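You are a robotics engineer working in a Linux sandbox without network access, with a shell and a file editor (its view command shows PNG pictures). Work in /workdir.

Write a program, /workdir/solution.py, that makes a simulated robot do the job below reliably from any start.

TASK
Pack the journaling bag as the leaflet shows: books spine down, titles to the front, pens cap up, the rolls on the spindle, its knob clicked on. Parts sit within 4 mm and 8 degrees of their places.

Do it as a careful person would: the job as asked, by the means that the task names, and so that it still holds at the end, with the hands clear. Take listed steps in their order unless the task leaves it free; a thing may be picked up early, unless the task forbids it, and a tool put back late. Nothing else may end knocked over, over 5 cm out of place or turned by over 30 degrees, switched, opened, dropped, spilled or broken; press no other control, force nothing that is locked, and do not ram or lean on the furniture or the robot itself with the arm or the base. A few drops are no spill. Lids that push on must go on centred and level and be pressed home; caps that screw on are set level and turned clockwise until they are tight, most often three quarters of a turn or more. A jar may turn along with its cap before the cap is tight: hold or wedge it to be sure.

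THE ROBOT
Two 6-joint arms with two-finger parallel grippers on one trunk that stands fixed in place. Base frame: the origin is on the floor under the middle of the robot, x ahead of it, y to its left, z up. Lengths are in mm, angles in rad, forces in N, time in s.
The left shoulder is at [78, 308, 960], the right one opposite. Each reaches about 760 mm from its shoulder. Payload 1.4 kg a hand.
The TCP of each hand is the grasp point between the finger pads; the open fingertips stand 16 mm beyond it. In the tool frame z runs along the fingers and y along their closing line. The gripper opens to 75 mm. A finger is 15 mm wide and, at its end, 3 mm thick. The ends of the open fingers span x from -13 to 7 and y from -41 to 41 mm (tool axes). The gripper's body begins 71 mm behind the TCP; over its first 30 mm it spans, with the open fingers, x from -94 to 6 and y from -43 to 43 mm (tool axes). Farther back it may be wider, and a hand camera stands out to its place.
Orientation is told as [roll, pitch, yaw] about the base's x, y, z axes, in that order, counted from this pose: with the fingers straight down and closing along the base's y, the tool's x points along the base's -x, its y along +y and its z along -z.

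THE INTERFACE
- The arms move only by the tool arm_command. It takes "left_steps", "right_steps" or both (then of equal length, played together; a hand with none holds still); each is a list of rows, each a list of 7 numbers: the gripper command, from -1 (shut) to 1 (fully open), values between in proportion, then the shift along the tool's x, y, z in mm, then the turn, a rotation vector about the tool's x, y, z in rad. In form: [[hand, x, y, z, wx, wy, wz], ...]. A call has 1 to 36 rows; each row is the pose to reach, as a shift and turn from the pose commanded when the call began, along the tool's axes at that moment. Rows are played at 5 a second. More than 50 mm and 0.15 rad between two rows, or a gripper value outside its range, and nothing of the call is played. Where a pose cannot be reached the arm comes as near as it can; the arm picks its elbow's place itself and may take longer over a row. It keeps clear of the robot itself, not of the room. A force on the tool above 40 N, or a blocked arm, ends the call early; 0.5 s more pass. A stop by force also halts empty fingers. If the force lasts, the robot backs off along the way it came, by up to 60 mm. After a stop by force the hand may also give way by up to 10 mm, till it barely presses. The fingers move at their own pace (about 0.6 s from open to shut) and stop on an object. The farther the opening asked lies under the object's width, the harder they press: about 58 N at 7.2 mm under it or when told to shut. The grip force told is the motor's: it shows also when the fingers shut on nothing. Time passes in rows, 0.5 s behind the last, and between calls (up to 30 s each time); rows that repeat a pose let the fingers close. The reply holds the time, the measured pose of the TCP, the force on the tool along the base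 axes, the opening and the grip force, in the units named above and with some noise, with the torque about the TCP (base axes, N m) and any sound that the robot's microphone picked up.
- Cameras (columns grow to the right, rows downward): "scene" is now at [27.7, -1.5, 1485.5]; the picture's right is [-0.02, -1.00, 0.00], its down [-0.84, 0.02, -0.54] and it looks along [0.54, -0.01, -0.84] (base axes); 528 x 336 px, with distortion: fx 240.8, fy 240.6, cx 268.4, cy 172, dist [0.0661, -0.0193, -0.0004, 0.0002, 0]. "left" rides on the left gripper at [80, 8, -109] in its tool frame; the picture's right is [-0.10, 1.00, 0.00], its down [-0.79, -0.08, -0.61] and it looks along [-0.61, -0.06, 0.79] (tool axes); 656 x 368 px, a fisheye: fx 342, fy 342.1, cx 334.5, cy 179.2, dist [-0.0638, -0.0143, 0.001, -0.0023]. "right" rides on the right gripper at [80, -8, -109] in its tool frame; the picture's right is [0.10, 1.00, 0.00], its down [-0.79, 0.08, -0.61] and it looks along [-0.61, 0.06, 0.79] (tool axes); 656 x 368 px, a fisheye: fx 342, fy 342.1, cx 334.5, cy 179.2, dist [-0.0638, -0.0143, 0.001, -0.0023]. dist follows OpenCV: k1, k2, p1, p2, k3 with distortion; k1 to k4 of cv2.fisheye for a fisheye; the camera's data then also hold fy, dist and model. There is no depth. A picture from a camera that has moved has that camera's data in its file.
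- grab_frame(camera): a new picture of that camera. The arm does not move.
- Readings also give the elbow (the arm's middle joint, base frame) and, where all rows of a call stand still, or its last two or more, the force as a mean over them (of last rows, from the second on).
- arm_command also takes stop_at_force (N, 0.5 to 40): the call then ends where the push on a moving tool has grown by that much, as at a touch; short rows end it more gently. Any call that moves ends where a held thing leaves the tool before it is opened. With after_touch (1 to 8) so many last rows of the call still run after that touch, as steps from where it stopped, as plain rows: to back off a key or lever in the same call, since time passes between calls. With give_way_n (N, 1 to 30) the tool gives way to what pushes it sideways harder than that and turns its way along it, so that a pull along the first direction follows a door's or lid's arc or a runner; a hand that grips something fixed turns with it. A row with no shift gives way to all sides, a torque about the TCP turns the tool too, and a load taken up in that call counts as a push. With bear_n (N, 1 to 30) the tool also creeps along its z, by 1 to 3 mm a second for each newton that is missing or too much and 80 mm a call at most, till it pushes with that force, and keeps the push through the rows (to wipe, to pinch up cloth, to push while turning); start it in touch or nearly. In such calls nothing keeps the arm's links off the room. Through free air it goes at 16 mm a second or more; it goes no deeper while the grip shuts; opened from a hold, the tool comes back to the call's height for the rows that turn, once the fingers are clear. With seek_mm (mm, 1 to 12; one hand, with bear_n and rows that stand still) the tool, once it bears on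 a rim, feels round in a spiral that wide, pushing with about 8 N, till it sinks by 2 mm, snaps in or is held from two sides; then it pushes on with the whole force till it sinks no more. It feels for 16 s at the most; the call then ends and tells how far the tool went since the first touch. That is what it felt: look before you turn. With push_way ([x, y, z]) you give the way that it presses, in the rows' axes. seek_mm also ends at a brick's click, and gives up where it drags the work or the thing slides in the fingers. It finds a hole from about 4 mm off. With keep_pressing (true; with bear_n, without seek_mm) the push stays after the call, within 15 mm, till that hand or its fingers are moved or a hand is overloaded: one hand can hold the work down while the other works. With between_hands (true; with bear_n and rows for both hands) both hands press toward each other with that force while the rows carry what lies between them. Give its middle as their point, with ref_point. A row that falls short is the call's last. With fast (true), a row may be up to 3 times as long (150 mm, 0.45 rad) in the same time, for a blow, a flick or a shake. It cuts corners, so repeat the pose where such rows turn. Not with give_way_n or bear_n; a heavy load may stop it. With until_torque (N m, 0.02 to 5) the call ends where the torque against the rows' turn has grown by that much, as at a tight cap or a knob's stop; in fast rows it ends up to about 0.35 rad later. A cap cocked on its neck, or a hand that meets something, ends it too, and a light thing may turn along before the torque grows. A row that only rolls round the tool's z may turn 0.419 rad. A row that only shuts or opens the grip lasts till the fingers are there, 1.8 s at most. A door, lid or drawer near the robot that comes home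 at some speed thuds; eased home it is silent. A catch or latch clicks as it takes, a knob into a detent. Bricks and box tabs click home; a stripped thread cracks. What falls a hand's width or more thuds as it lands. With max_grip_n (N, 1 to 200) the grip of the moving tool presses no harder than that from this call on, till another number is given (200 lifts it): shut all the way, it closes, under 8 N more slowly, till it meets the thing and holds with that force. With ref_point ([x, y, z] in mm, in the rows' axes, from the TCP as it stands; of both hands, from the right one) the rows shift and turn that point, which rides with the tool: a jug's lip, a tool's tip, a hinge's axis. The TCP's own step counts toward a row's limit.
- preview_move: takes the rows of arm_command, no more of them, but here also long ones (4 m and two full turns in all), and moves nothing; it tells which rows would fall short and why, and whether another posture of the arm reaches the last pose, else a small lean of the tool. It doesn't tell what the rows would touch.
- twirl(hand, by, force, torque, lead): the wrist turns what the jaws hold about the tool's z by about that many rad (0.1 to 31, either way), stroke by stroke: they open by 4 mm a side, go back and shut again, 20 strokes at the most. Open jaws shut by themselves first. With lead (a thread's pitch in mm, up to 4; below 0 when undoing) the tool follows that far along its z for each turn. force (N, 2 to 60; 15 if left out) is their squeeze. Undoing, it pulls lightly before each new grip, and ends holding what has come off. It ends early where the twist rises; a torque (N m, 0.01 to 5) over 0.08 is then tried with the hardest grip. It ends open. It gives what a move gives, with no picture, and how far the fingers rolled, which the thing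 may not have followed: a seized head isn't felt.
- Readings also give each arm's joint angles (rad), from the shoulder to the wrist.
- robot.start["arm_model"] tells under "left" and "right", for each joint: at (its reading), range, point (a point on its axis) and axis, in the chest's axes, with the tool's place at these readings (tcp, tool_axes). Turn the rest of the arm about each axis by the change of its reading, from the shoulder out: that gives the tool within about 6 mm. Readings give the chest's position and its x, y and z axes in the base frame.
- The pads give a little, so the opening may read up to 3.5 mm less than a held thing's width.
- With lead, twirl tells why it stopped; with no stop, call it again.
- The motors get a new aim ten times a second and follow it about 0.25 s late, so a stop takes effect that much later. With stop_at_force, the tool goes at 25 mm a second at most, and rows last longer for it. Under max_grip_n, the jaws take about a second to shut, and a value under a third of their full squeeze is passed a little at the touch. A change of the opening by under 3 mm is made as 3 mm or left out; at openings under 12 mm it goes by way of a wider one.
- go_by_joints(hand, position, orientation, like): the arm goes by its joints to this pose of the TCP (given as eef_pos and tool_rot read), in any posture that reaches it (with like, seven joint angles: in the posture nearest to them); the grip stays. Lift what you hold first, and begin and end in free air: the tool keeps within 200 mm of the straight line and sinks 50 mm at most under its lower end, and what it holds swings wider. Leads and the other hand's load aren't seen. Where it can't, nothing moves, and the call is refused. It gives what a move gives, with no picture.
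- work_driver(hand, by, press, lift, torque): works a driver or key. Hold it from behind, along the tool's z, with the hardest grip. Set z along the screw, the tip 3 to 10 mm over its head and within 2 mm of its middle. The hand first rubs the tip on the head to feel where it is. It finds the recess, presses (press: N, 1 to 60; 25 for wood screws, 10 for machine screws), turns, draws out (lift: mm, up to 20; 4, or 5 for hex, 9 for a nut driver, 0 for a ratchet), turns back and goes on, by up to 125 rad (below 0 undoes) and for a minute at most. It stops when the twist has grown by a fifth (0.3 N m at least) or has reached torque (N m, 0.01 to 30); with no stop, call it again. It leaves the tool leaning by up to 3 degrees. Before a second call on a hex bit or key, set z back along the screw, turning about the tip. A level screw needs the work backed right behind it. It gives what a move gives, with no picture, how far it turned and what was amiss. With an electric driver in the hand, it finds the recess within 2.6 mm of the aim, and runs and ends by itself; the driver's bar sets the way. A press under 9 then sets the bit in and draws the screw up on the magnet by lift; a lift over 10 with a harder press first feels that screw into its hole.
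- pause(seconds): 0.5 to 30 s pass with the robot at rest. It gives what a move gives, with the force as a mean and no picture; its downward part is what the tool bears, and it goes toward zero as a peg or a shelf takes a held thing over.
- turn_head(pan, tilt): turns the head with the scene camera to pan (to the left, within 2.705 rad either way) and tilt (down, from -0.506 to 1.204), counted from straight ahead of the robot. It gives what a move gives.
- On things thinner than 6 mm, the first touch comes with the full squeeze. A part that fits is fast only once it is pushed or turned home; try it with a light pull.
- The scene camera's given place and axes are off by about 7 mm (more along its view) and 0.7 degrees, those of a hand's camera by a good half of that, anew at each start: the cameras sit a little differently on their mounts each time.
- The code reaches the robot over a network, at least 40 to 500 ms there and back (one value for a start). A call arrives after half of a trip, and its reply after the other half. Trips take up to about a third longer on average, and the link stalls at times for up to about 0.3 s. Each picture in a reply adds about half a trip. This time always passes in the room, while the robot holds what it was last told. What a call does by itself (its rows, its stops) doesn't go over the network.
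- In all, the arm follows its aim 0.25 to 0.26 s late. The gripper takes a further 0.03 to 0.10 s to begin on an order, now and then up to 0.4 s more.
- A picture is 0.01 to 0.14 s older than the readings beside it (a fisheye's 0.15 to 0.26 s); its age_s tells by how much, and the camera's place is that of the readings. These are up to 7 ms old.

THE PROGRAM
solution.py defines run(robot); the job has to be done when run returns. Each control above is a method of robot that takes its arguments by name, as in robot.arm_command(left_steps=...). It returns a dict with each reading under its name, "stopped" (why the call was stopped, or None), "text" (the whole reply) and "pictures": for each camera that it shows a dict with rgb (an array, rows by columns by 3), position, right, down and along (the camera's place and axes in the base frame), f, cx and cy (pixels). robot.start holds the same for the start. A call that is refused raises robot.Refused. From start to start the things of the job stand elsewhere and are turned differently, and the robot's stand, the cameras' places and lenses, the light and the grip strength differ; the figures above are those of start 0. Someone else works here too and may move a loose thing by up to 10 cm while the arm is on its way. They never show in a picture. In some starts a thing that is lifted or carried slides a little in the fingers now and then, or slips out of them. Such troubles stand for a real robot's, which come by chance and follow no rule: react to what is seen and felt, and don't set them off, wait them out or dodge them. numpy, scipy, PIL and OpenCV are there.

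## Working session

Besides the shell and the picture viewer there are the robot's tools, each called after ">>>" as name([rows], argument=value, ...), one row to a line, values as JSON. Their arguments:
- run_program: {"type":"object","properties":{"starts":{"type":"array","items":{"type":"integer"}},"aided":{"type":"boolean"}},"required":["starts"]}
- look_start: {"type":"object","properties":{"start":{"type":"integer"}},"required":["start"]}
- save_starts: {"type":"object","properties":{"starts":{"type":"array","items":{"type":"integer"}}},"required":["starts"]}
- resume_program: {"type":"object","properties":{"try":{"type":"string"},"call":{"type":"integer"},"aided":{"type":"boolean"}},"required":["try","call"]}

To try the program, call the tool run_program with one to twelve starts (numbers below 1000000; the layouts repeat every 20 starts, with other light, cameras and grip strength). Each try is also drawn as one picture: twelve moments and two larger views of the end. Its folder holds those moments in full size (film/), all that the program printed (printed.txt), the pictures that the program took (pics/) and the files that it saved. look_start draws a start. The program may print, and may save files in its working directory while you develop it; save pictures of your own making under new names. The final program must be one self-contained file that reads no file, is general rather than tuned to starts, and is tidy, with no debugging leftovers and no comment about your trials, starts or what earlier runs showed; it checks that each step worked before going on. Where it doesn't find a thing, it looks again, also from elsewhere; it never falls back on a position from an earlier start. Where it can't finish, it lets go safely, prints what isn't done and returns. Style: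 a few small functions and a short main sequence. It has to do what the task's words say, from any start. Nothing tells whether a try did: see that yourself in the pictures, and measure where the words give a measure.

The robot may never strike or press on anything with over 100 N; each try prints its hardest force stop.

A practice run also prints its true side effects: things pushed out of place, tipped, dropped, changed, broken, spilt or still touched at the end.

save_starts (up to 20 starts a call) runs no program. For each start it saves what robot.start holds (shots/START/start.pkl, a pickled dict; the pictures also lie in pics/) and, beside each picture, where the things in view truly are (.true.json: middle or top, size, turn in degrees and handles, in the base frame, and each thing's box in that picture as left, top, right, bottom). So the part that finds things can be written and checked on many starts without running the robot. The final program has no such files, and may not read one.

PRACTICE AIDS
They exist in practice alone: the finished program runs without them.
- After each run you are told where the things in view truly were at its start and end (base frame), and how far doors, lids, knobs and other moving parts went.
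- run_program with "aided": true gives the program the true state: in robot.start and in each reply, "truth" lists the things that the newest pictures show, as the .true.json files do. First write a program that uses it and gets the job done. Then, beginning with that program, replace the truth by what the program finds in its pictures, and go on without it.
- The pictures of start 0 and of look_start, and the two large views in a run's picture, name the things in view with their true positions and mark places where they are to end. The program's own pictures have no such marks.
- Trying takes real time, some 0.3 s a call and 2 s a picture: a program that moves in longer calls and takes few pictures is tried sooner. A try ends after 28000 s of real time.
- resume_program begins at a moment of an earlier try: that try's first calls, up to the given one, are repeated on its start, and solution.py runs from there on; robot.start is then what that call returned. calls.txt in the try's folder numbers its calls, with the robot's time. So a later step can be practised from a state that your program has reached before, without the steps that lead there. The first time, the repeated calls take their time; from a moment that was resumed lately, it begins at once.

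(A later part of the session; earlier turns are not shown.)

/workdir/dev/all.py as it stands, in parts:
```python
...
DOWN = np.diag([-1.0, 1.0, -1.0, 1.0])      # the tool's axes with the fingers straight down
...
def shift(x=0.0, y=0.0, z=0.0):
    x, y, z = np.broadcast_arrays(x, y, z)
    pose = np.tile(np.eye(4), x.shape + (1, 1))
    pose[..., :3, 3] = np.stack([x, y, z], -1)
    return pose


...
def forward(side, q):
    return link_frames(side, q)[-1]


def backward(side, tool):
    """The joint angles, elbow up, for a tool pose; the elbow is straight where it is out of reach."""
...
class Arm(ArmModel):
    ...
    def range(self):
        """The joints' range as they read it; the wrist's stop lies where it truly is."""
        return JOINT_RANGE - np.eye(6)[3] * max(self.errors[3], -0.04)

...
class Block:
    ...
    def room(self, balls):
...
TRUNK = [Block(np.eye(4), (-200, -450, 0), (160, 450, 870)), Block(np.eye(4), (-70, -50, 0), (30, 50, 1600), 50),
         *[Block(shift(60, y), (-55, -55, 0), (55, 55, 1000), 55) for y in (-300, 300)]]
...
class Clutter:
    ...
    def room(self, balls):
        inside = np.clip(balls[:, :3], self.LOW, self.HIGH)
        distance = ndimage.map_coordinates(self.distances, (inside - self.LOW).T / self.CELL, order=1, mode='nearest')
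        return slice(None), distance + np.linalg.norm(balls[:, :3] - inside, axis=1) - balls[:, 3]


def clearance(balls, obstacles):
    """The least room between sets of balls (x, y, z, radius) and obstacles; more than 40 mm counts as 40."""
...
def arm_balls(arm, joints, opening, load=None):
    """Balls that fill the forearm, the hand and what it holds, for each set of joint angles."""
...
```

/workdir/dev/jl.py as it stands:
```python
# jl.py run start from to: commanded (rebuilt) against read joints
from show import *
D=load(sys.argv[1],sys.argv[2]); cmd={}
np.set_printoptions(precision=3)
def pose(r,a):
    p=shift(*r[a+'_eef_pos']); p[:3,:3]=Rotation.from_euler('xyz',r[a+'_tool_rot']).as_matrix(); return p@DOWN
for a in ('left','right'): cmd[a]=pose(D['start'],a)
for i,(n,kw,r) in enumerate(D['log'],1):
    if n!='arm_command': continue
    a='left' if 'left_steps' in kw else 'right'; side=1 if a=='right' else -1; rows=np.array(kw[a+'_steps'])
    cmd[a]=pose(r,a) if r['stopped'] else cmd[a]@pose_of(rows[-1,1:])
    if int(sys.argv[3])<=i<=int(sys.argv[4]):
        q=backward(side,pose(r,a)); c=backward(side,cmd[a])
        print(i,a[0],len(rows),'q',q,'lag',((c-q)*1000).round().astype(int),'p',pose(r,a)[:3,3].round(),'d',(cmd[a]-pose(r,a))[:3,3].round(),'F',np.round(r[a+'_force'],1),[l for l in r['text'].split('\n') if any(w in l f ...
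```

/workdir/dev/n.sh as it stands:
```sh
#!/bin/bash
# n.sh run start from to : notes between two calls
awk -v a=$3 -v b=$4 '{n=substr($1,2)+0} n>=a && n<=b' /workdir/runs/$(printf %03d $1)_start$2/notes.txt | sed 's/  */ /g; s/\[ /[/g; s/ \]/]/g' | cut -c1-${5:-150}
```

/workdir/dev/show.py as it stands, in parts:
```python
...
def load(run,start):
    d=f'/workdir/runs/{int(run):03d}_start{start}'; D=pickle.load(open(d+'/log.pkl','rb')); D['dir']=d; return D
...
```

```bash
cd /workdir/dev; python jl.py 20 65 1 412 | grep " r " | sed 's/  */ /g' | cut -c1-170 | awk 'NR%1==0' | head -120
```

```text
4 r 18 q [-1.01 -0.108 1.627 1.381 1.58 -0.01 ] lag [ -7 -19 18 -4 -3 -10] p [ 190. -511. 1051.] d [-4. 2. -0.] F [ 1.9 -0.7 1.9] []
30 r 34 q [ 1.014 0.486 1.284 1.366 1.905 -0.941] lag [ 5 11 -7 -2 11 -7] p [331. -32. 984.] d [ 2. 2. -1.] F [-1.1 -2.5 -0.7] []
33 r 18 q [1.041 0.5 1.238 1.342 2.025 0.408] lag [ 4 12 -14 0 9 8] p [298. -8. 977.] d [ 1. 3. -1.] F [-0.8 -0.6 -0.4] []
35 r 12 q [ 0.364 0.091 1.681 1.362 1.789 -0.812] lag [ -9 -13 9 1 -7 -10] p [ 334. -267. 1003.] d [-2. -2. 1.] F [1.1 1.2 0.6] []
37 r 16 q [ 0.647 0.375 1.327 1.355 1.496 -1.683] lag [ 3 18 -27 12 -11 -10] p [392. -88. 991.] d [1. 5. 0.] F [-1.6 -1.7 0. ] []
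39 r 9 q [ 0.167 0.513 1.299 1.183 1.281 -1.634] lag [ -6 16 -15 6 -7 6] p [ 493. -222. 947.] d [ 2. -1. -2.] F [-1.5 0. 0. ] []
41 r 15 q [-0.282 -0.245 2.114 1.279 1.716 -1.056] lag [-8 -9 12 1 8 3] p [ 220. -411. 968.] d [-4. -2. -1.] F [ 1.4 0.6 -0.1] []
43 r 11 q [-0.064 0.456 1.365 1.293 1.72 -1.363] lag [ 1 9 -10 4 0 -12] p [ 441. -392. 962.] d [ 2. 0. -1.] F [-1.8 -0.3 0.4] []
45 r 17 q [ 1.244 0.275 1.671 1.296 1.882 -1.206] lag [ 5 -14 10 2 9 7] p [243. -41. 963.] d [-1. -2. 3.] F [1.1 1.1 0.2] []
47 r 30 q [-0.024 0.448 1.465 1.299 1.97 -0.016] lag [-6 14 2 -1 -5 6] p [ 384. -373. 949.] d [-1. -1. -5.] F [0. 0.5 1.2] []
49 r 31 q [-1.456 0.289 1.763 1.266 1.193 0.73 ] lag [-4 16 4 -6 -8 8] p [ 179. -558. 944.] d [ 0. -1. -4.] F [0.6 0.2 1.1] []
51 r 18 q [-1.021 -0.133 1.647 1.379 1.605 -0.064] lag [ 15 -10 -11 6 15 1] p [ 180. -511. 1052.] d [1. 1. 5.] F [-1. -0.8 -1.4] []
177 r 25 q [ 0.941 0.477 1.209 1.34 1.837 -0.247] lag [ 2 8 -3 -4 6 -5] p [325. -28. 991.] d [ 1. 1. -2.] F [-0.1 -1.2 -0.8] []
179 r 25 q [-0.994 -0.131 1.646 1.382 1.617 -0.055] lag [ -7 -15 13 4 -6 7] p [ 184. -509. 1052.] d [-3. 4. -0.] F [ 0.6 -0.4 0.5] []
281 r 15 q [ 0.276 -0.14 2.443 0.583 1.673 0.222] lag [ 3 5 5 -2 8 4] p [ 278. -246. 859.] d [-2. -1. -2.] F [0.4 0. 0.4] []
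283 r 6 q [ 0.297 -0.055 2.544 0.377 1.688 0.232] lag [ 3 6 9 -6 8 3] p [ 279. -243. 822.] d [-3. -1. -3.] F [-0.5 -0.8 0.9] []
285 r 3 q [ 0.302 -0.05 2.549 0.373 1.693 0.236] lag [-2 2 4 -1 3 -1] p [ 277. -243. 820.] d [-1. -1. -1.] F [-0.4 0.1 0.3] []
286 r 7 q [ 0.303 -0.16 2.465 0.553 1.697 0.237] lag [ -6 -6 -11 2 -2 -5] p [ 279. -243. 858.] d [ 4. -0. 4.] F [ 1.2 -1. -0.5] []
288 r 15 q [0.944 0.652 1.188 1.125 1.809 0.86 ] lag [ 6 18 -28 19 9 9] p [328. 58. 918.] d [-0. 2. -1.] F [-1.3 -3. -0.6] []
290 r 17 q [0.902 0.669 1.358 0.923 1.667 0.838] lag [ -8 -18 6 -6 -9 -8] p [324. 61. 869.] d [ 3. -1. 6.] F [1.4 2.4 0.2] []
292 r 9 q [0.892 0.671 1.398 0.878 1.661 0.832] lag [-5 23 7 6 5 -3] p [326. 58. 859.] d [ -2. -7. -12.] F [0.4 0.1 2.4] []
293 r 8 q [0.882 0.675 1.403 0.872 1.674 0.827] lag [-14 17 5 -2 22 -13] p [331. 53. 856.] d [ 6. -9. -9.] F [-1.3 0.2 1.2] []
294 r 14 q [0.951 0.714 1.384 0.883 1.799 0.876] lag [ 4 18 8 13 -1 3] p [323. 60. 843.] d [ -6. -5. -10.] F [1.3 0.2 0.8] []
295 r 6 q [0.956 0.717 1.401 0.858 1.811 0.877] lag [ 3 13 16 -28 4 1] p [323. 61. 838.] d [-1. 0. -9.] F [ 0.8 -0.5 4.7] []
296 r 3 q [0.956 0.719 1.4 0.843 1.81 0.877] lag [ 4 10 18 -13 5 0] p [325. 64. 837.] d [-3. -3. -9.] F [0.4 1.2 2.2] []
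297 r 8 q [0.954 0.671 1.286 1.006 1.812 0.874] lag [ 2 -15 -18 13 3 0] p [325. 62. 885.] d [ 1. 2. 11.] F [ 0.5 0.1 -0.6] []
299 r 31 q [ 0.774 -0.132 2.387 0.817 1.727 -1.951] lag [-6 -7 3 0 -6 -8] p [ 282. -176. 883.] d [-0. -1. 0.] F [-0.1 2.9 -0.2] []
301 r 9 q [ 0.782 0.044 2.516 0.536 1.727 -1.94 ] lag [ 2 49 30 -69 2 4] p [ 279. -176. 821.] d [ -2. -2. -15.] F [ 0.2 -0.8 0.4] ["right hand out of reach, approached as
303 r 4 q [ 0.783 0.02 2.516 0.561 1.727 -1.94 ] lag [ 1 31 24 -65 -3 -6] p [ 277. -177. 826.] d [ 0. 2. -10.] F [0. 0.5 0.1] []
304 r 5 q [ 0.778 0.037 2.523 0.537 1.724 -1.943] lag [ -5 76 38 -104 -4 -6] p [ 278. -178. 821.] d [ -2. -2. -22.] F [0. 1. 1.] ["right hand out of reach, approached as 
306 r 4 q [ 0.775 0.014 2.496 0.591 1.726 -1.946] lag [ 0 55 26 -95 0 2] p [ 279. -178. 830.] d [ 3. 2. -15.] F [-0.8 -0.2 -1. ] []
307 r 5 q [ 0.773 0.037 2.523 0.539 1.725 -1.943] lag [ -1 76 38 -106 1 5] p [ 278. -179. 821.] d [ -2. -2. -21.] F [-0.3 -0.3 1. ] []
309 r 3 q [ 0.773 0.045 2.525 0.537 1.725 -1.942] lag [ -1 67 36 -103 1 4] p [ 277. -180. 819.] d [ -1. -1. -19.] F [0. 0.4 1.7] []
310 r 5 q [ 0.767 -0.048 2.466 0.683 1.724 -1.945] lag [ 2 41 33 -90 2 5] p [ 278. -181. 848.] d [ 2. 2. -14.] F [-0.2 1.4 -1.6] []
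312 r 33 q [0.739 0.715 1.035 1.435 1.508 0.668] lag [ -8 5 73 -71 -14 4] p [330. -3. 938.] d [ 1. -1. -20.] F [-2.3 -1.8 -1.4] []
314 r 18 q [0.688 0.835 1.038 1.391 1.398 0.604] lag [ -7 16 57 -65 -13 -8] p [337. -3. 894.] d [ 0. -1. -20.] F [-2.3 -1.7 -1.1] []
316 r 10 q [0.736 0.774 0.996 1.445 1.501 0.67 ] lag [ 4 -27 84 -78 5 3] p [334. 0. 924.] d [ -1. 1. -11.] F [ 1.4 -1. -1.2] []
317 r 14 q [0.723 0.835 1.026 1.411 1.467 0.64 ] lag [ -6 27 40 -54 -9 -7] p [332. -2. 894.] d [ 1. -0. -21.] F [-2.7 -0.5 -1.2] []
319 r 8 q [0.741 0.774 1.014 1.436 1.508 0.67 ] lag [ 2 -18 67 -71 6 6] p [332. -0. 920.] d [ 1. 1. -11.] F [-0.5 -1.9 -0.1] []
320 r 16 q [0.696 0.835 1.061 1.374 1.401 0.608] lag [ -6 16 56 -66 -9 -8] p [334. -2. 889.] d [ 0. -1. -20.] F [-2.2 -1.1 0. ] []
322 r 13 q [0.688 0.834 1.123 1.3 1.411 0.603] lag [ -3 32 47 -64 10 -4] p [338. -5. 872.] d [ 0. -3. -26.] F [-0.8 -1.2 0.1] []
323 r 14 q [0.683 0.847 1.126 1.359 1.426 0.592] lag [ -4 25 48 -54 3 -4] p [329. -19. 870.] d [ -1. -4. -21.] F [ 0.7 -0.1 0.3] []
324 r 14 q [0.738 0.787 1.192 1.263 1.52 0.668] lag [ 6 27 59 -102 8 10] p [330. -6. 870.] d [ 2. 4. -28.] F [1.6 1. 5.3] []
325 r 8 q [0.745 0.773 1.107 1.335 1.512 0.67 ] lag [ 2 -16 59 -65 -10 5] p [332. 1. 896.] d [-1. 3. -8.] F [ 0.4 -0.4 -1.3] []
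326 r 12 q [0.7 0.815 1.075 1.361 1.405 0.616] lag [ -7 27 52 -56 -14 -12] p [334. -1. 893.] d [ -1. -3. -23.] F [-1.2 -0.8 -0.7] []
328 r 10 q [0.738 0.775 1.005 1.44 1.503 0.665] lag [ 4 -19 81 -79 6 8] p [333. 0. 922.] d [ -0. 1. -13.] F [-1. 0.6 -1.2] []
329 r 14 q [0.723 0.839 1.036 1.404 1.469 0.636] lag [ -5 17 56 -62 -9 -5] p [332. -3. 890.] d [ -0. -1. -20.] F [-1. -1.1 0.3] []
331 r 17 q [0.724 0.888 1.033 1.374 1.489 0.646] lag [ -2 34 53 -72 9 4] p [337. -2. 869.] d [ 1. -2. -28.] F [2. 1. 1.9] []
332 r 20 q [0.723 0.889 1.03 1.352 1.476 0.647] lag [ 0 5 46 -216 -2 13] p [340. 3. 869.] d [ 28. 26. -21.] F [-0.8 -0.9 4.1] []
333 r 13 q [0.742 0.785 1.21 1.227 1.514 0.671] lag [ 2 16 42 -51 11 -5] p [331. -2. 866.] d [ -1. -2. -17.] F [1.1 1. 0.8] []
334 r 5 q [0.747 0.785 1.229 1.196 1.512 0.672] lag [ 3 11 55 -72 -12 -4] p [331. 1. 860.] d [ -2. 2. -18.] F [0.6 0.6 0.4] []
335 r 5 q [0.748 0.793 1.262 1.157 1.511 0.669] lag [ 2 36 36 -55 -10 -1] p [329. 0. 849.] d [ -3. 0. -23.] F [-0.7 -0.7 0.1] []
336 r 3 q [0.747 0.793 1.262 1.156 1.507 0.668] lag [ 2 35 36 -55 -6 0] p [329. 1. 849.] d [ -3. -0. -23.] F [-0.2 -0.1 0.8] []
337 r 8 q [0.744 0.763 1.049 1.406 1.508 0.665] lag [ 1 -22 67 -70 -7 -1] p [330. -0. 916.] d [ 0. 2. -9.] F [ 0.2 -0.3 -0.8] []
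339 r 21 q [-0.532 0. 2.28 0.842 1.611 0.559] lag [ -3 52 47 -87 5 -1] p [ 252. -394. 868.] d [ -2. -1. -22.] F [ 0.1 -0.1 0.9] []
341 r 8 q [-0.535 0.135 2.4 0.607 1.612 0.563] lag [ -5 68 34 -90 8 8] p [ 247. -392. 813.] d [ -3. -0. -21.] F [ 0.2 -0.4 0.9] []
343 r 4 q [-0.537 0.117 2.372 0.657 1.616 0.57 ] lag [ -6 41 23 -78 6 3] p [ 248. -393. 823.] d [ 2. -4. -14.] F [ 0. 0.5 -0.6] []
344 r 5 q [-0.536 0.14 2.397 0.61 1.615 0.562] lag [ -7 63 36 -94 2 -6] p [ 246. -392. 813.] d [ -3. -1. -20.] F [0.6 0.1 0.5] []
346 r 4 q [-0.54 0.108 2.366 0.653 1.614 0.561] lag [ -5 37 31 -81 1 8] p [ 252. -396. 826.] d [ 1. -2. -15.] F [-1. 0.6 -1. ] []
347 r 5 q [-0.536 0.132 2.404 0.603 1.614 0.57 ] lag [ -2 71 30 -87 1 3] p [ 247. -392. 813.] d [ -2. 1. -21.] F [0.1 0.1 0.5] []
349 r 3 q [-0.535 0.141 2.402 0.605 1.614 0.57 ] lag [ -3 61 31 -90 2 2] p [ 246. -391. 812.] d [ -1. -0. -19.] F [-0.5 -0.5 0.5] []
350 r 5 q [-0.535 0.056 2.352 0.732 1.615 0.574] lag [ -2 38 30 -82 0 -1] p [ 246. -391. 840.] d [ 3. -2. -15.] F [-0.3 0.1 -1.1] []
352 r 23 q [0.672 0.457 1.44 1.231 1.606 0.61 ] lag [ 1 27 54 -65 6 1] p [326. -64. 934.] d [ 0. -0. -23.] F [0.2 1.4 0.9] []
354 r 18 q [0.6 0.529 1.556 1.077 1.467 0.527] lag [ -7 33 47 -65 -12 -9] p [329. -68. 883.] d [ -2. -2. -23.] F [ 0.1 0.6 -0.4] []
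356 r 13 q [0.594 0.555 1.587 1.035 1.466 0.522] lag [ -5 47 51 -78 14 -8] p [329. -71. 867.] d [ -1. -5. -29.] F [-0.6 1.3 3.5] []
357 r 15 q [0.586 0.562 1.587 1.02 1.47 0.51 ] lag [-18 42 44 -79 77 -12] p [334. -73. 864.] d [ 11. -17. -28.] F [-3.5 1.9 1.8] []
358 r 11 q [0.666 0.533 1.632 0.98 1.588 0.603] lag [ 3 16 47 -63 3 1] p [324. -64. 859.] d [ -2. -1. -17.] F [ 1.1 1.1 -0.4] []
359 r 5 q [0.672 0.537 1.665 0.931 1.588 0.606] lag [ 3 44 40 -64 -4 -1] p [324. -62. 850.] d [ -4. -1. -25.] F [0.6 0.3 0. ] []
360 r 3 q [0.672 0.537 1.668 0.929 1.589 0.606] lag [ 3 43 37 -63 -5 -1] p [323. -63. 849.] d [ -3. -1. -24.] F [-0.6 -1. 1.2] []
361 r 8 q [0.669 0.471 1.492 1.178 1.588 0.603] lag [ 0 -7 48 -65 -4 -3] p [323. -64. 916.] d [ 1. 2. -10.] F [-0.5 0.1 -0.8] []
363 r 14 q [ 0.218 1.074 0.696 1.442 1.679 -0.625] lag [ -3 4 90 -82 -4 -4] p [ 511. -245. 863.] d [ -2. -1. -24.] F [1.6 0.9 0.5] []
365 r 8 q [ 0.213 1.098 0.836 1.283 1.675 -0.624] lag [ -1 34 44 -61 -2 4] p [ 511. -246. 816.] d [ -3. -1. -27.] F [0.3 0.6 0.3] []
367 r 4 q [ 0.217 1.108 0.823 1.317 1.677 -0.62 ] lag [ 2 29 37 -49 8 6] p [ 505. -246. 816.] d [ -3. -1. -22.] F [ 1. -0.4 0.9] []
368 r 5 q [ 0.218 1.124 0.836 1.286 1.678 -0.621] lag [ 2 27 49 -69 9 1] p [ 506. -246. 805.] d [ -2. -1. -24.] F [-2.6 -1. 0.1] []
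370 r 4 q [ 0.219 1.111 0.819 1.316 1.68 -0.623] lag [ 5 -6 45 -56 7 -4] p [ 506. -246. 816.] d [ 2. 1. -9.] F [ 2.2 0.6 -1.6] []
371 r 5 q [ 0.222 1.113 0.863 1.264 1.679 -0.623] lag [ 2 32 25 -48 0 -4] p [ 505. -244. 803.] d [ -1. 0. -21.] F [1.2 0.3 0.8] []
373 r 3 q [ 0.223 1.113 0.864 1.265 1.68 -0.622] lag [ 1 32 24 -49 -1 -5] p [ 505. -244. 803.] d [ -1. 0. -21.] F [-2.2 0. 0.5] []
374 r 5 q [ 0.222 1.101 0.804 1.335 1.679 -0.625] lag [ 1 -2 32 -47 0 -3] p [ 506. -244. 824.] d [ 3. 1. -8.] F [ 0. -1.2 -1. ] []
376 r 18 q [0.489 0.466 1.502 1.295 1.534 0.416] lag [ 3 28 54 -70 6 7] p [ 330. -129. 924.] d [ -0. -0. -23.] F [0.1 0.2 0.2] []
378 r 19 q [0.492 0.672 1.435 1.305 1.547 0.418] lag [ 4 38 23 -47 3 7] p [ 334. -128. 873.] d [ -1. 1. -20.] F [-1.9 -1.6 -0.6] []
380 r 13 q [0.496 0.702 1.469 1.235 1.548 0.425] lag [ 2 38 34 -63 4 3] p [ 335. -126. 852.] d [ -1. -1. -23.] F [-0.3 -0.6 0.3] []
381 r 7 q [0.497 0.723 1.441 1.25 1.54 0.426] lag [ 5 22 22 -118 -13 9] p [ 338. -123. 851.] d [ 13. 12. -21.] F [-3.8 -3. -0.3] []
382 r 12 q [0.493 0.55 1.691 1.019 1.544 0.418] lag [ -4 43 36 -64 4 -4] p [ 330. -129. 847.] d [ -1. -3. -23.] F [-0.2 1.1 -0.1] []
383 r 5 q [0.492 0.562 1.703 1. 1.54 0.418] lag [ -6 42 39 -66 -12 -3] p [ 329. -130. 840.] d [ -3. -2. -23.] F [ 0.8 0. -0.4] []
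384 r 3 q [0.493 0.564 1.702 1.002 1.539 0.419] lag [ -7 40 40 -67 -12 -5] p [ 329. -129. 839.] d [ -3. -2. -22.] F [-0.1 1.3 0.5] []
385 r 8 q [0.49 0.481 1.546 1.244 1.539 0.417] lag [ -3 -1 43 -61 -5 -4] p [ 330. -130. 908.] d [ 2. 1. -11.] F [0.1 0.9 1. ] []
387 r 23 q [ 0.294 -0.018 2.041 1.115 1.738 -1.595] lag [ -3 22 69 -82 6 -3] p [ 333. -292. 940.] d [ -2. -2. -22.] F [0.2 0.8 0.6] []
389 r 10 q [ 0.298 0.09 2.274 0.772 1.737 -1.586] lag [ -1 46 46 -83 -3 2] p [ 330. -291. 860.] d [ -3. -1. -21.] F [-0.6 0. 1.2] []
391 r 4 q [ 0.296 0.084 2.253 0.83 1.732 -1.594] lag [ -6 27 29 -73 -6 -8] p [ 325. -293. 865.] d [ 4. 1. -13.] F [ 0. 0. -0.8] []
392 r 5 q [ 0.29 0.101 2.274 0.774 1.728 -1.595] lag [ -4 47 45 -84 -1 0] p [ 328. -292. 856.] d [ -3. -2. -21.] F [0.4 0.9 0. ] []
394 r 4 q [ 0.291 0.066 2.243 0.834 1.73 -1.59 ] lag [ 0 25 36 -77 5 0] p [ 328. -292. 872.] d [ 3. -0. -13.] F [-0.1 0.9 -1.5] []
395 r 5 q [ 0.288 0.101 2.268 0.78 1.73 -1.599] lag [ -2 47 50 -90 6 -5] p [ 329. -293. 858.] d [ -3. -2. -21.] F [ 0.2 -0.3 0.5] []
397 r 3 q [ 0.287 0.102 2.267 0.779 1.73 -1.599] lag [ -1 46 51 -89 6 -4] p [ 330. -293. 858.] d [ -3. -2. -21.] F [-1.1 -0.2 0.1] []
398 r 7 q [ 0.286 0.034 2.151 0.973 1.73 -1.6 ] lag [ -3 9 43 -73 6 -7] p [ 330. -293. 900.] d [ 3. -1. -12.] F [-0.1 0.2 -1. ] []
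400 r 14 q [ 0.649 0.442 1.393 1.387 1.706 -0.988] lag [ -3 16 74 -79 -4 -3] p [ 368. -140. 961.] d [ 0. -1. -24.] F [-0.2 0.3 -0.8] []
402 r 24 q [ 0.491 0.447 1.563 1.203 1.47 -1.164] lag [ -7 -1 54 -67 -8 -8] p [ 377. -157. 907.] d [ 1. -1. -14.] F [ 0.5 -0.4 0.2] []
404 r 10 q [ 0.487 0.454 1.595 1.163 1.466 -1.166] lag [ -6 28 55 -71 -9 -5] p [ 377. -158. 896.] d [ -1. -2. -23.] F [-0.9 -0.4 0.9] []
405 r 11 q [ 0.469 0.461 1.598 1.167 1.487 -1.177] lag [ -2 22 51 -75 6 -5] p [ 380. -168. 894.] d [ 2. -1. -20.] F [-1.9 -0.4 -0.9] []
406 r 22 q [ 0.649 0.482 1.629 1.107 1.69 -0.979] lag [ 4 31 51 -68 -10 5] p [ 366. -139. 887.] d [ -4. 1. -23.] F [ 1. -0.2 0.9] []
407 r 7 q [ 0.655 0.506 1.685 1.022 1.707 -0.976] lag [ 4 33 52 -77 10 2] p [ 366. -139. 866.] d [ -2. -2. -23.] F [-0.2 0.2 0.6] []
408 r 5 q [ 0.656 0.508 1.709 0.991 1.707 -0.974] lag [ 4 41 41 -70 10 0] p [ 365. -139. 859.] d [ -2. -2. -23.] F [0.3 0.6 2.2] []
409 r 3 q [ 0.656 0.515 1.708 0.993 1.708 -0.975] lag [ 3 35 42 -71 8 1] p [ 365. -140. 858.] d [ -1. -1. -22.] F [-0.4 0.5 0.8] []
410 r 8 q [ 0.653 0.447 1.531 1.241 1.708 -0.977] lag [ 1 -8 51 -64 6 -2] p [ 366. -140. 925.] d [ 1. 0. -10.] F [-0.4 0. -0.2] []
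412 r 7 q [ 0.338 0.214 1.675 1.226 1.609 -1.286] lag [ -5 -5 70 -74 -7 -9] p [ 380. -239. 960.] d [ -1. -1. -16.] F [ 1.7 0.1 -0.2] []
```

```bash
cd /workdir/dev; cat > s63.py <<'EOF'
from show import *
np.set_printoptions(precision=3)
def pose(r,a):
    p=shift(*r[a+'_eef_pos']); p[:3,:3]=Rotation.from_euler('xyz',r[a+'_tool_rot']).as_matrix(); return p@DOWN
keys=set()
for f in sorted(glob.glob('/workdir/runs/0[12]*/log.pkl')):
    try: D=pickle.load(open(f,'rb'))
    except Exception: continue
    if not isinstance(D,dict) or 'log' not in D: continue
    for i,e in enumerate(D['log'],1):
        if not isinstance(e,tuple): continue
        n,kw,r=e[:3]; keys|=set(r)
        L=[l for l in r.get('text','').split('\n') if 'reach' in l or 'itself' in l or 'short' in l]
        if L and n=='arm_command':
            a='left' if 'left_steps' in kw else 'right'; side=1 if a=='right' else -1
            print(f.split('/')[-2],i,backward(side,pose(r,a)),pose(r,a)[:3,3].round(),L[0][:260])
print(keys)
D=load(20,65); print(D['log'][300][2]['text'])
EOF
python s63.py | sed 's/  */ /g' | cut -c1-330
```

```text
020_start65 301 [ 0.782 0.044 2.516 0.536 1.727 -1.94 ] [ 279. -176. 821.] right hand out of reach, approached as far as the arm can: row 7 (row 7: the arm would meet the robot's body; short by 8.0 mm and 0.0 rad)
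020_start65 304 [ 0.778 0.037 2.523 0.537 1.724 -1.943] [ 278. -178. 821.] right hand out of reach, approached as far as the arm can: row 3 (row 3: the arm would meet the robot's body; short by 4.0 mm and 0.0 rad)
020_start68 237 [ 0.867 1.278 0.52 0.301 1.475 -0.05 ] [ 509. -250. 881.] left hand out of reach, approached as far as the arm can: row 1 (row 1: the arm is stretched; short by 0.0 mm and 0.07 rad)
{'right_force', 'truth', 'text', 'chest axes', 'left hand out of reach, approached as far as the arm can', 'left_finger_force', "left joints allow a turn about the tool's z of", 'stopped in row 14 (left hand)', 'heard', 'head pan, tilt', 'right_mean force', 'right_tool_rot', "right joints allow a turn about the tool's z of", 'ch
time_s: 795.1
left_eef_pos: [190.3, 502.8, 1051.5]
left_tool_rot: [0.038, -0.175, 0.986]
left_force: [-0.3, 0.2, 0.7]
left_wrist_torque: [0.01, -0.03, 0.01]
left_gripper_width: 36.6
left_finger_force: 0.1
left_joint angles: [-0.974, -0.072, 0.0, 1.593, 1.447, 1.613, 0.012]
left_elbow: [60.9, 301.0, 1223.1]
right_eef_pos: [279.0, -176.2, 821.0]
right_tool_rot: [0.014, 0.162, 2.719]
right_force: [0.2, -0.8, 0.4]
right_wrist_torque: [0.0, 0.02, 0.02]
right_gripper_width: 59.1
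right_finger_force: 0.0
right_joint angles: [0.782, 0.044, 0.0, 2.517, 0.536, 1.726, -1.939]
right_elbow: [82.0, -277.9, 1224.0]
right hand out of reach, approached as far as the arm can: row 7 (row 7: the arm would meet the robot's body; short by 8.0 mm and 0.0 rad)
right joints allow a turn about the tool's z of: [0.0, 0.0]
chest position: [-0.2, -0.1, 960.0]
chest axes: [[1.0, 0.0, 0.0], [0.0, 1.0, 0.0], [0.0, 0.0, 1.0]]
head pan, tilt: [0.002, 1.002]
```

```bash
cd /workdir/dev; cat > s64.py <<'EOF'
from show import *
class A: side=1; true_pose=lambda s,q: forward(s.side,q)
a=A(); q=np.array([0.782,0.044,2.516,0.536,1.727,-1.94]); b=arm_balls(a,q,59)
for k,t in enumerate(TRUNK):
    near,r=t.room(b.astype(np.float32)); 
    if len(r): i=np.arange(len(b))[near][r.argmin()]; print(k,r.min(),b[i])
def pose(r,a):
    p=shift(*r[a+'_eef_pos']); p[:3,:3]=Rotation.from_euler('xyz',r[a+'_tool_rot']).as_matrix(); return p@DOWN
# the nearest that the arms came to the trunk without complaint
R=[]
for f in sorted(glob.glob('/workdir/runs/0[12]*/log.pkl')):
    try: D=pickle.load(open(f,'rb'))
    except Exception: continue
    if not isinstance(D,dict) or 'log' not in D: continue
    for i,e in enumerate(D['log'],1):
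        if isinstance(e,tuple) and e[0]=='arm_command':
            n='left' if 'left_steps' in e[1] else 'right'; a.side=1 if n=='right' else -1; p=pose(e[2],n)
            if p[0,3]<330:
                q=backward(a.side,p); b=arm_balls(a,q,50); R.append((clearance(b,TRUNK[:1]),clearance(b,TRUNK[1:]),q[2],f.split('/')[-2],i,q.round(2),p[:3,3].round()))
for k in range(3):
    seen=set()
    for r in sorted(R,key=lambda r:r[k]*(1 if k<2 else -1)):
        if r[3] not in seen and len(seen)<5: seen.add(r[3]); print(k,*r)
EOF
python s64.py | cut -c1-200; grep -l "preview_move" *.py; python - <<'EOF'
import pickle
s=pickle.load(open('/workdir/shots/0/start.pkl','rb')); print([k for k in s]); print(s['arm_model']['right'])
EOF
```

```text
0 13.895506744939908 [ 186.52 -166.12  891.11   20.  ]
0 7.138430236731018 40.0 2.525300686806367 020_start62 318 [-0.29  0.09  2.53  0.31  1.63  0.21] [ 280. -366.  798.]
0 12.037009996933342 40.0 2.5249383580443228 020_start65 309 [ 0.77  0.04  2.52  0.54  1.72 -1.94] [ 277. -180.  819.]
0 12.100380146618363 36.50770868562576 2.555111744482561 014_start25 85 [ 0.3  -0.06  2.56  0.37  1.69  0.23] [ 277. -242.  820.]
0 13.29659644394858 40.0 2.08784085377939 019_start56 274 [0.94 0.27 2.09 0.47 1.98 0.91] [296.  32. 847.]
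0 18.244992480733323 40.0 2.44973107698151 015_start32 135 [0.44 0.05 2.45 0.43 1.67 0.47] [ 276. -194.  820.]
1 29.776047825813293 28.823618689409017 2.1599363027227807 020_start68 21 [ 1.4   0.13  2.16  1.27  2.05 -0.23] [169. 166. 924.]
1 31.102036595344543 29.11683491196186 2.49334088280758 019_start59 40 [ 1.83 -0.27  2.49  0.97  2.2  -0.88] [ 144. -130.  926.]
1 33.1363559554688 29.869102349430932 1.4813443237060995 019_start57 39 [ 1.42  0.69  1.48  1.29  2.44 -1.46] [270.  45. 937.]
1 30.926849113114343 31.52317306060276 2.4606590767990326 020_start69 37 [-1.14  0.04  2.46  0.6   0.66 -0.18] [ 254. -421.  880.]
1 40.0 31.91441439020116 1.5913224284572554 016_start37 8 [ 1.39  0.46  1.59  1.14  2.32 -1.66] [270. -46. 970.]
2 40.0 40.0 2.8143271998534436 016_start33 39 [ 0.25 -0.06  2.81 -0.18  2.38 -1.19] [ 315. -387.  877.]
2 40.0 40.0 2.5629704445997312 017_start49 38 [ 0.53 -0.47  2.56  0.79  2.09 -1.38] [ 280. -310.  933.]
2 12.100380146618363 36.50770868562576 2.555111744482561 014_start25 85 [ 0.3  -0.06  2.56  0.37  1.69  0.23] [ 277. -242.  820.]
2 12.793407524974427 37.60060024530438 2.549016224895605 020_start65 285 [ 0.3  -0.05  2.55  0.37  1.69  0.24] [ 277. -243.  820.]
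2 40.0 40.0 2.5487147319643393 016_start36 41 [ 0.55 -0.17  2.55  0.79  2.33 -0.73] [ 260. -338.  911.]
e2.py
['stopped', 'text', 'time_s', 'left_eef_pos', 'left_tool_rot', 'left_force', 'left_wrist_torque', 'left_gripper_width', 'left_finger_force', 'left_joint angles', 'left_elbow', 'right_eef_pos', 'right_tool_rot', 'right_force', 'right_wrist_torque', 'right_gripper_width', 'right_finger_force', 'right_joint angles', 'right_elbow', 'chest position', 'chest axes', 'head pan, tilt', 'pictures', 'arm_model']
{'at': [-0.76742, 0.08151, 0.0, 1.60361, 1.44705, 1.57865, -0.76463], 'range': [[-2.58309, 3.01942], [-1.53589, 2.05949], [0.0, 0.0], [0.03491, 3.05433], [-1.53589, 1.53589], [0.03491, 3.10669], [-2.05949, 2.05949]], 'point': [[60.0, -300.0, -40.9], [74.4, -313.9, 0.0], [74.4, -313.9, 0.0], [89.9, -328.8, 263.1], [270.0, -502.5, 294.8], [298.9, -530.4, 221.2], [270.5, -503.4, 185.5]], 'axis': [[0.0, 0.0, 1.0], [0.6942, 0.7198, 0.0], [0.0, 0.0, 0.0], [0.6942, 0.7198, 0.0], [0.6942, 0.7198, 0.0], [-0.7197, 0.6942, -0.0093], [0.0012, -0.0122, -0.9999]], 'slides': [False, False, False, False, False, False, False], 'tcp': [226.7, -504.9, 54.4], 'tool_axes': [[-1.0, 0.0027, -0.0013], [0.0027, 0.9999, -0.0121], [0.0012, -0.0122, -0.9999]]}
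```

```bash
cd /workdir/dev; ./n.sh 20 68 205 244 170 | grep -v retrace; python jl.py 20 68 222 243 | sed 's/  */ /g' | cut -c1-200
```

```text
[205] look r bag:0.59/1317/0.2 block:0.60/460/0.4 black :0.58/671/1.7 correc:0.64/81/2.4 peg st:0.55/195/5.8 ink pa:0.62/130/7.6
[207] look r bag:0.56/1418/0.8 block:0.60/452/0.5 black :0.60/683/1.5 correc:0.61/163/0.7 peg st:0.49/204/0.1 ink pa:0.63/117/0.3
[207] hover [0. 0.] [-0. -0.] xyz [-1.2 -1.5 10.1] deg [-0.2 -0. -0.2] F [0.3 0.2 0.6]
[208] push [0. 0. -2. 1. 0. 0. -5.] xyz [-3.1 -0.5 -17.3] deg [-0.4 1.1 0.] F [-1.2 0.2 0.2]
[209] look r bag:0.55/1834/2.6 block:0.60/413/0.6 black :0.70/560/2.1 correc:0.58/172/0.4 peg st:0.52/159/0.1 ink pa:0.70/107/0.2
[210] push [0. 0. -9. 0. 0. 0. -4.] xyz [0.3 -0.8 -17.1] deg [-0.4 0.2 -0.] F [2.3 -2.3 4.2]
[210] ENTER black roll True (0.14, 4.5, 5.0, 4.5, 0.0, 0.0)
[211] slide -10 [0.1 0.2 -11.6] [-0.2 -0.3 -0.9]
[211] SINK black roll True xyz [0.2 0.1 -11.6] deg [-0.3 -0.2 -0.1] F [-0.2 -0.3 -0.9]
[214] look r bag:0.58/1516/2.3 block:0.61/486/0.4 black :0.71/644/1.4 correc:0.56/183/0.2 peg st:0.52/196/0.3 ink pa:0.62/127/0.2
[214] PACKED black roll [-0.4 -1.1 -0.] [-0.1 -0.1]
[214] ===== knob
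[214] PLAN knob left 3.2 w17 [-3.2 -5.5 21.7] [0.4 0.7 -0.6] bag [85. 32.]
[217] look l knob:0.47/256/2.2
[219] look l knob:0.35>0.44/252/5.1
[222] look l knob:0.44/255/1.6
[222] taken 16.3 [-0.6 -0.1 4. 0.4 0.3 0.2]
[222] insertion cost 1.8 gap 0
[224] look l bag:0.52/592/1.6 block:0.62/234/0.4 knob:0.40/237/1.0 leafle:0.06>0.43/228/5.7 ink pa:0.71/70/0.6
[226] look l bag:0.46/561/0.8 block:0.44>0.48/71/1.5 knob:0.40/261/0.2 leafle:0.04>0.38/189/5.6 ink pa:0.47/62/0.1
[226] hover [-3.2 -3.2] [-8. -8.] xyz [-1.7 -4.4 -0.6] deg [7.5 -7.2 -0.] F [2.5 -3.3 -0.1]
[227] push [-3.2 -3.2 -2. 1. 0. 0. -5.] xyz [-1.9 -4.4 -10.2] deg [7.4 -8. -0.] F [2.1 -3.3 4.4]
[228] push [0. 0. -2. 1. 1.4 2.6 -5.] xyz [-1.8 -2.8 -10.8] deg [6.7 -7.5 0.1] F [-2.6 2.1 7.9]
[229] push [0. 0. -9. 0. 0. 0. -4.] xyz [-1.5 -1.9 -9.3] deg [0.9 -0.7 -0.1] F [3.7 -3.6 5.6]
[229] ENTER knob True (0.18, 4.5, 5.0, 3.0, 0.75, 1.0)
[230] slide -35 [-0.2 0.4 -9.8] [-4.5 5.7 3.2]
[231] slide -47 [-0.7 -0.1 -11.5] [-5.8 8.9 9.4]
[232] slide -59 [5.2 -7.6 -12.3] [-2.3 3.8 9.3]
[233] slide -71 [7.4 -10.3 -13.3] [-3.5 6. 11.3]
[234] slide -83 [10.3 -13.9 -14.4] [-3.7 5.1 12.5]
[235] TEXT heard: snap
[235] slide -95 [12.7 -16.1 -16.1] [-6.5 9.6 14.8]
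[236] slide -14 [6.3 -8.7 -9.3] [2.9 -4.9 -2.5]
[236] CLICK True xyz [6.2 10.7 -9.] deg [4.3 -2.2 -0.4] F [2.9 -4.9 -2.5]
[238] PACKED knob [0. 0. 0.] [0. 0.]
[238] ===== eraser
[238] PLAN eraser right 1.4 w22 [-0. -2.1 53.7] [0. 0.3 -1.] bag [-99.8 -53.8]
[240] MISHAP the left arm is held up
[241] slide 80 [-9.4 2.7 22.3] [0.1 -0.3 -2.]
[241] PLAN eraser right 1.4 w22 [-0. -2.1 53.7] [0. 0.3 -1.] bag [-99.8 -53.8]
[242] MISHAP the left arm is held up
[243] slide 80 [-8.4 1.6 23.] [0.4 0.7 -0.7]
[243] PLAN eraser right 1.4 w22 [-0. -2.1 53.7] [0. 0.3 -1.] bag [-99.8 -53.8]
[244] MISHAP the left arm is held up
223 l 29 q [ 0.86 1.156 0.566 0.386 1.493 -0.061] lag [ 6 57 -82 45 -5 -6] p [ 506. -235. 928.] d [ -3. -4. -11.] F [-1.8 1.5 -0.3] []
225 l 15 q [ 0.85 1.04 1.009 -0.046 1.439 -0.004] lag [ -3 -15 8 9 -11 7] p [ 500. -234. 895.] d [-1. 2. 5.] F [ 2.5 -3.3 -0.1] []
227 l 29 q [ 0.846 1.048 1.038 -0.089 1.428 0.004] lag [ -5 48 35 132 9 -3] p [ 500. -233. 885.] d [-19. 29. -71.] F [ 2.1 -3.3 4.4] []
228 l 13 q [ 0.849 1.064 0.996 -0.05 1.431 0.003] lag [-4 50 27 67 11 -8] p [ 500. -235. 884.] d [-10. 19. -57.] F [-2.6 2.1 7.9] []
229 l 16 q [ 0.867 1.244 0.525 0.389 1.476 -0.048] lag [ 4 32 24 72 10 -6] p [ 501. -240. 886.] d [-14. 15. -44.] F [ 3.7 -3.6 5.6] []
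230 l 12 q [ 0.867 1.286 0.441 0.433 1.473 -0.05 ] lag [ 7 49 -3 -7 3 -5] p [ 502. -242. 885.] d [ -5. -0. -31.] F [-4.5 5.7 3.2] []
231 l 6 q [ 0.869 1.277 0.467 0.414 1.477 -0.048] lag [ 6 72 29 -44 0 -6] p [ 501. -243. 884.] d [ -6. 1. -53.] F [-5.8 8.9 9.4] []
232 l 6 q [ 0.869 1.283 0.492 0.332 1.474 -0.049] lag [ 7 73 37 -2 5 -4] p [ 507. -250. 884.] d [-12. 8. -65.] F [-2.3 3.8 9.3] []
233 l 6 q [ 0.87 1.282 0.514 0.29 1.475 -0.049] lag [ 6 86 39 3 5 -4] p [ 509. -253. 883.] d [-14. 11. -76.] F [-3.5 6. 11.3] []
234 l 6 q [ 0.869 1.283 0.535 0.24 1.474 -0.049] lag [ 7 100 33 23 8 -3] p [ 512. -256. 882.] d [-17. 14. -87.] F [-3.7 5.1 12.5] []
235 l 6 q [ 0.87 1.301 0.515 0.23 1.476 -0.049] lag [ 6 102 61 5 7 -3] p [ 514. -259. 880.] d [-18. 18. -98.] F [-6.5 9.6 14.8] []
236 l 12 q [ 0.868 1.271 0.514 0.308 1.476 -0.05 ] lag [ 0 -6 -29 107 0 -5] p [ 509. -251. 887.] d [-8. 10. -3.] F [ 2.9 -4.9 -2.5] []
237 l 3 q [ 0.867 1.278 0.52 0.301 1.475 -0.05 ] lag [ 1 -12 -35 114 0 -5] p [ 509. -250. 881.] d [-8. 9. 3.] F [ 1.2 -2.1 -0.2] ['left hand out of reach, approached as far as the arm can: row 1 (row 
238 l 8 q [ 0.862 1.073 0.825 0.094 1.474 -0.051] lag [ 0 118 -318 252 -2 -4] p [ 508. -244. 926.] d [ 3. -4. 12.] F [-0.6 -0.3 0.4] []
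239 l 19 q [-0.01 0.425 1.41 0.491 1.478 -0.005] lag [ 30 68 -243 225 64 -11] p [586. 290. 998.] d [ 3. -5. 29.] F [ 2.8 -0.2 0.3] []
240 l 19 q [-1.053 -0.117 1.863 1.182 1.517 -0.045] lag [ 78 15 -226 196 83 54] p [189. 513. 995.] d [ 6. -5. 53.] F [0.5 0.5 1.4] []
241 l 7 q [-1.143 -0.191 1.841 1.201 1.422 -0.114] lag [ 93 7 -258 191 87 66] p [ 180. 515. 1018.] d [ 9. -8. 62.] F [ 0.1 -0.3 -2. ] []
242 l 5 q [-1.054 -0.114 1.86 1.181 1.52 -0.058] lag [ 89 11 -224 197 92 73] p [188. 514. 994.] d [ 7. -7. 53.] F [-0.3 0.9 0.9] []
243 l 7 q [-1.141 -0.194 1.842 1.197 1.43 -0.123] lag [ 91 13 -260 193 83 62] p [ 179. 516. 1018.] d [ 9. -7. 62.] F [ 0.4 0.7 -0.7] []
```

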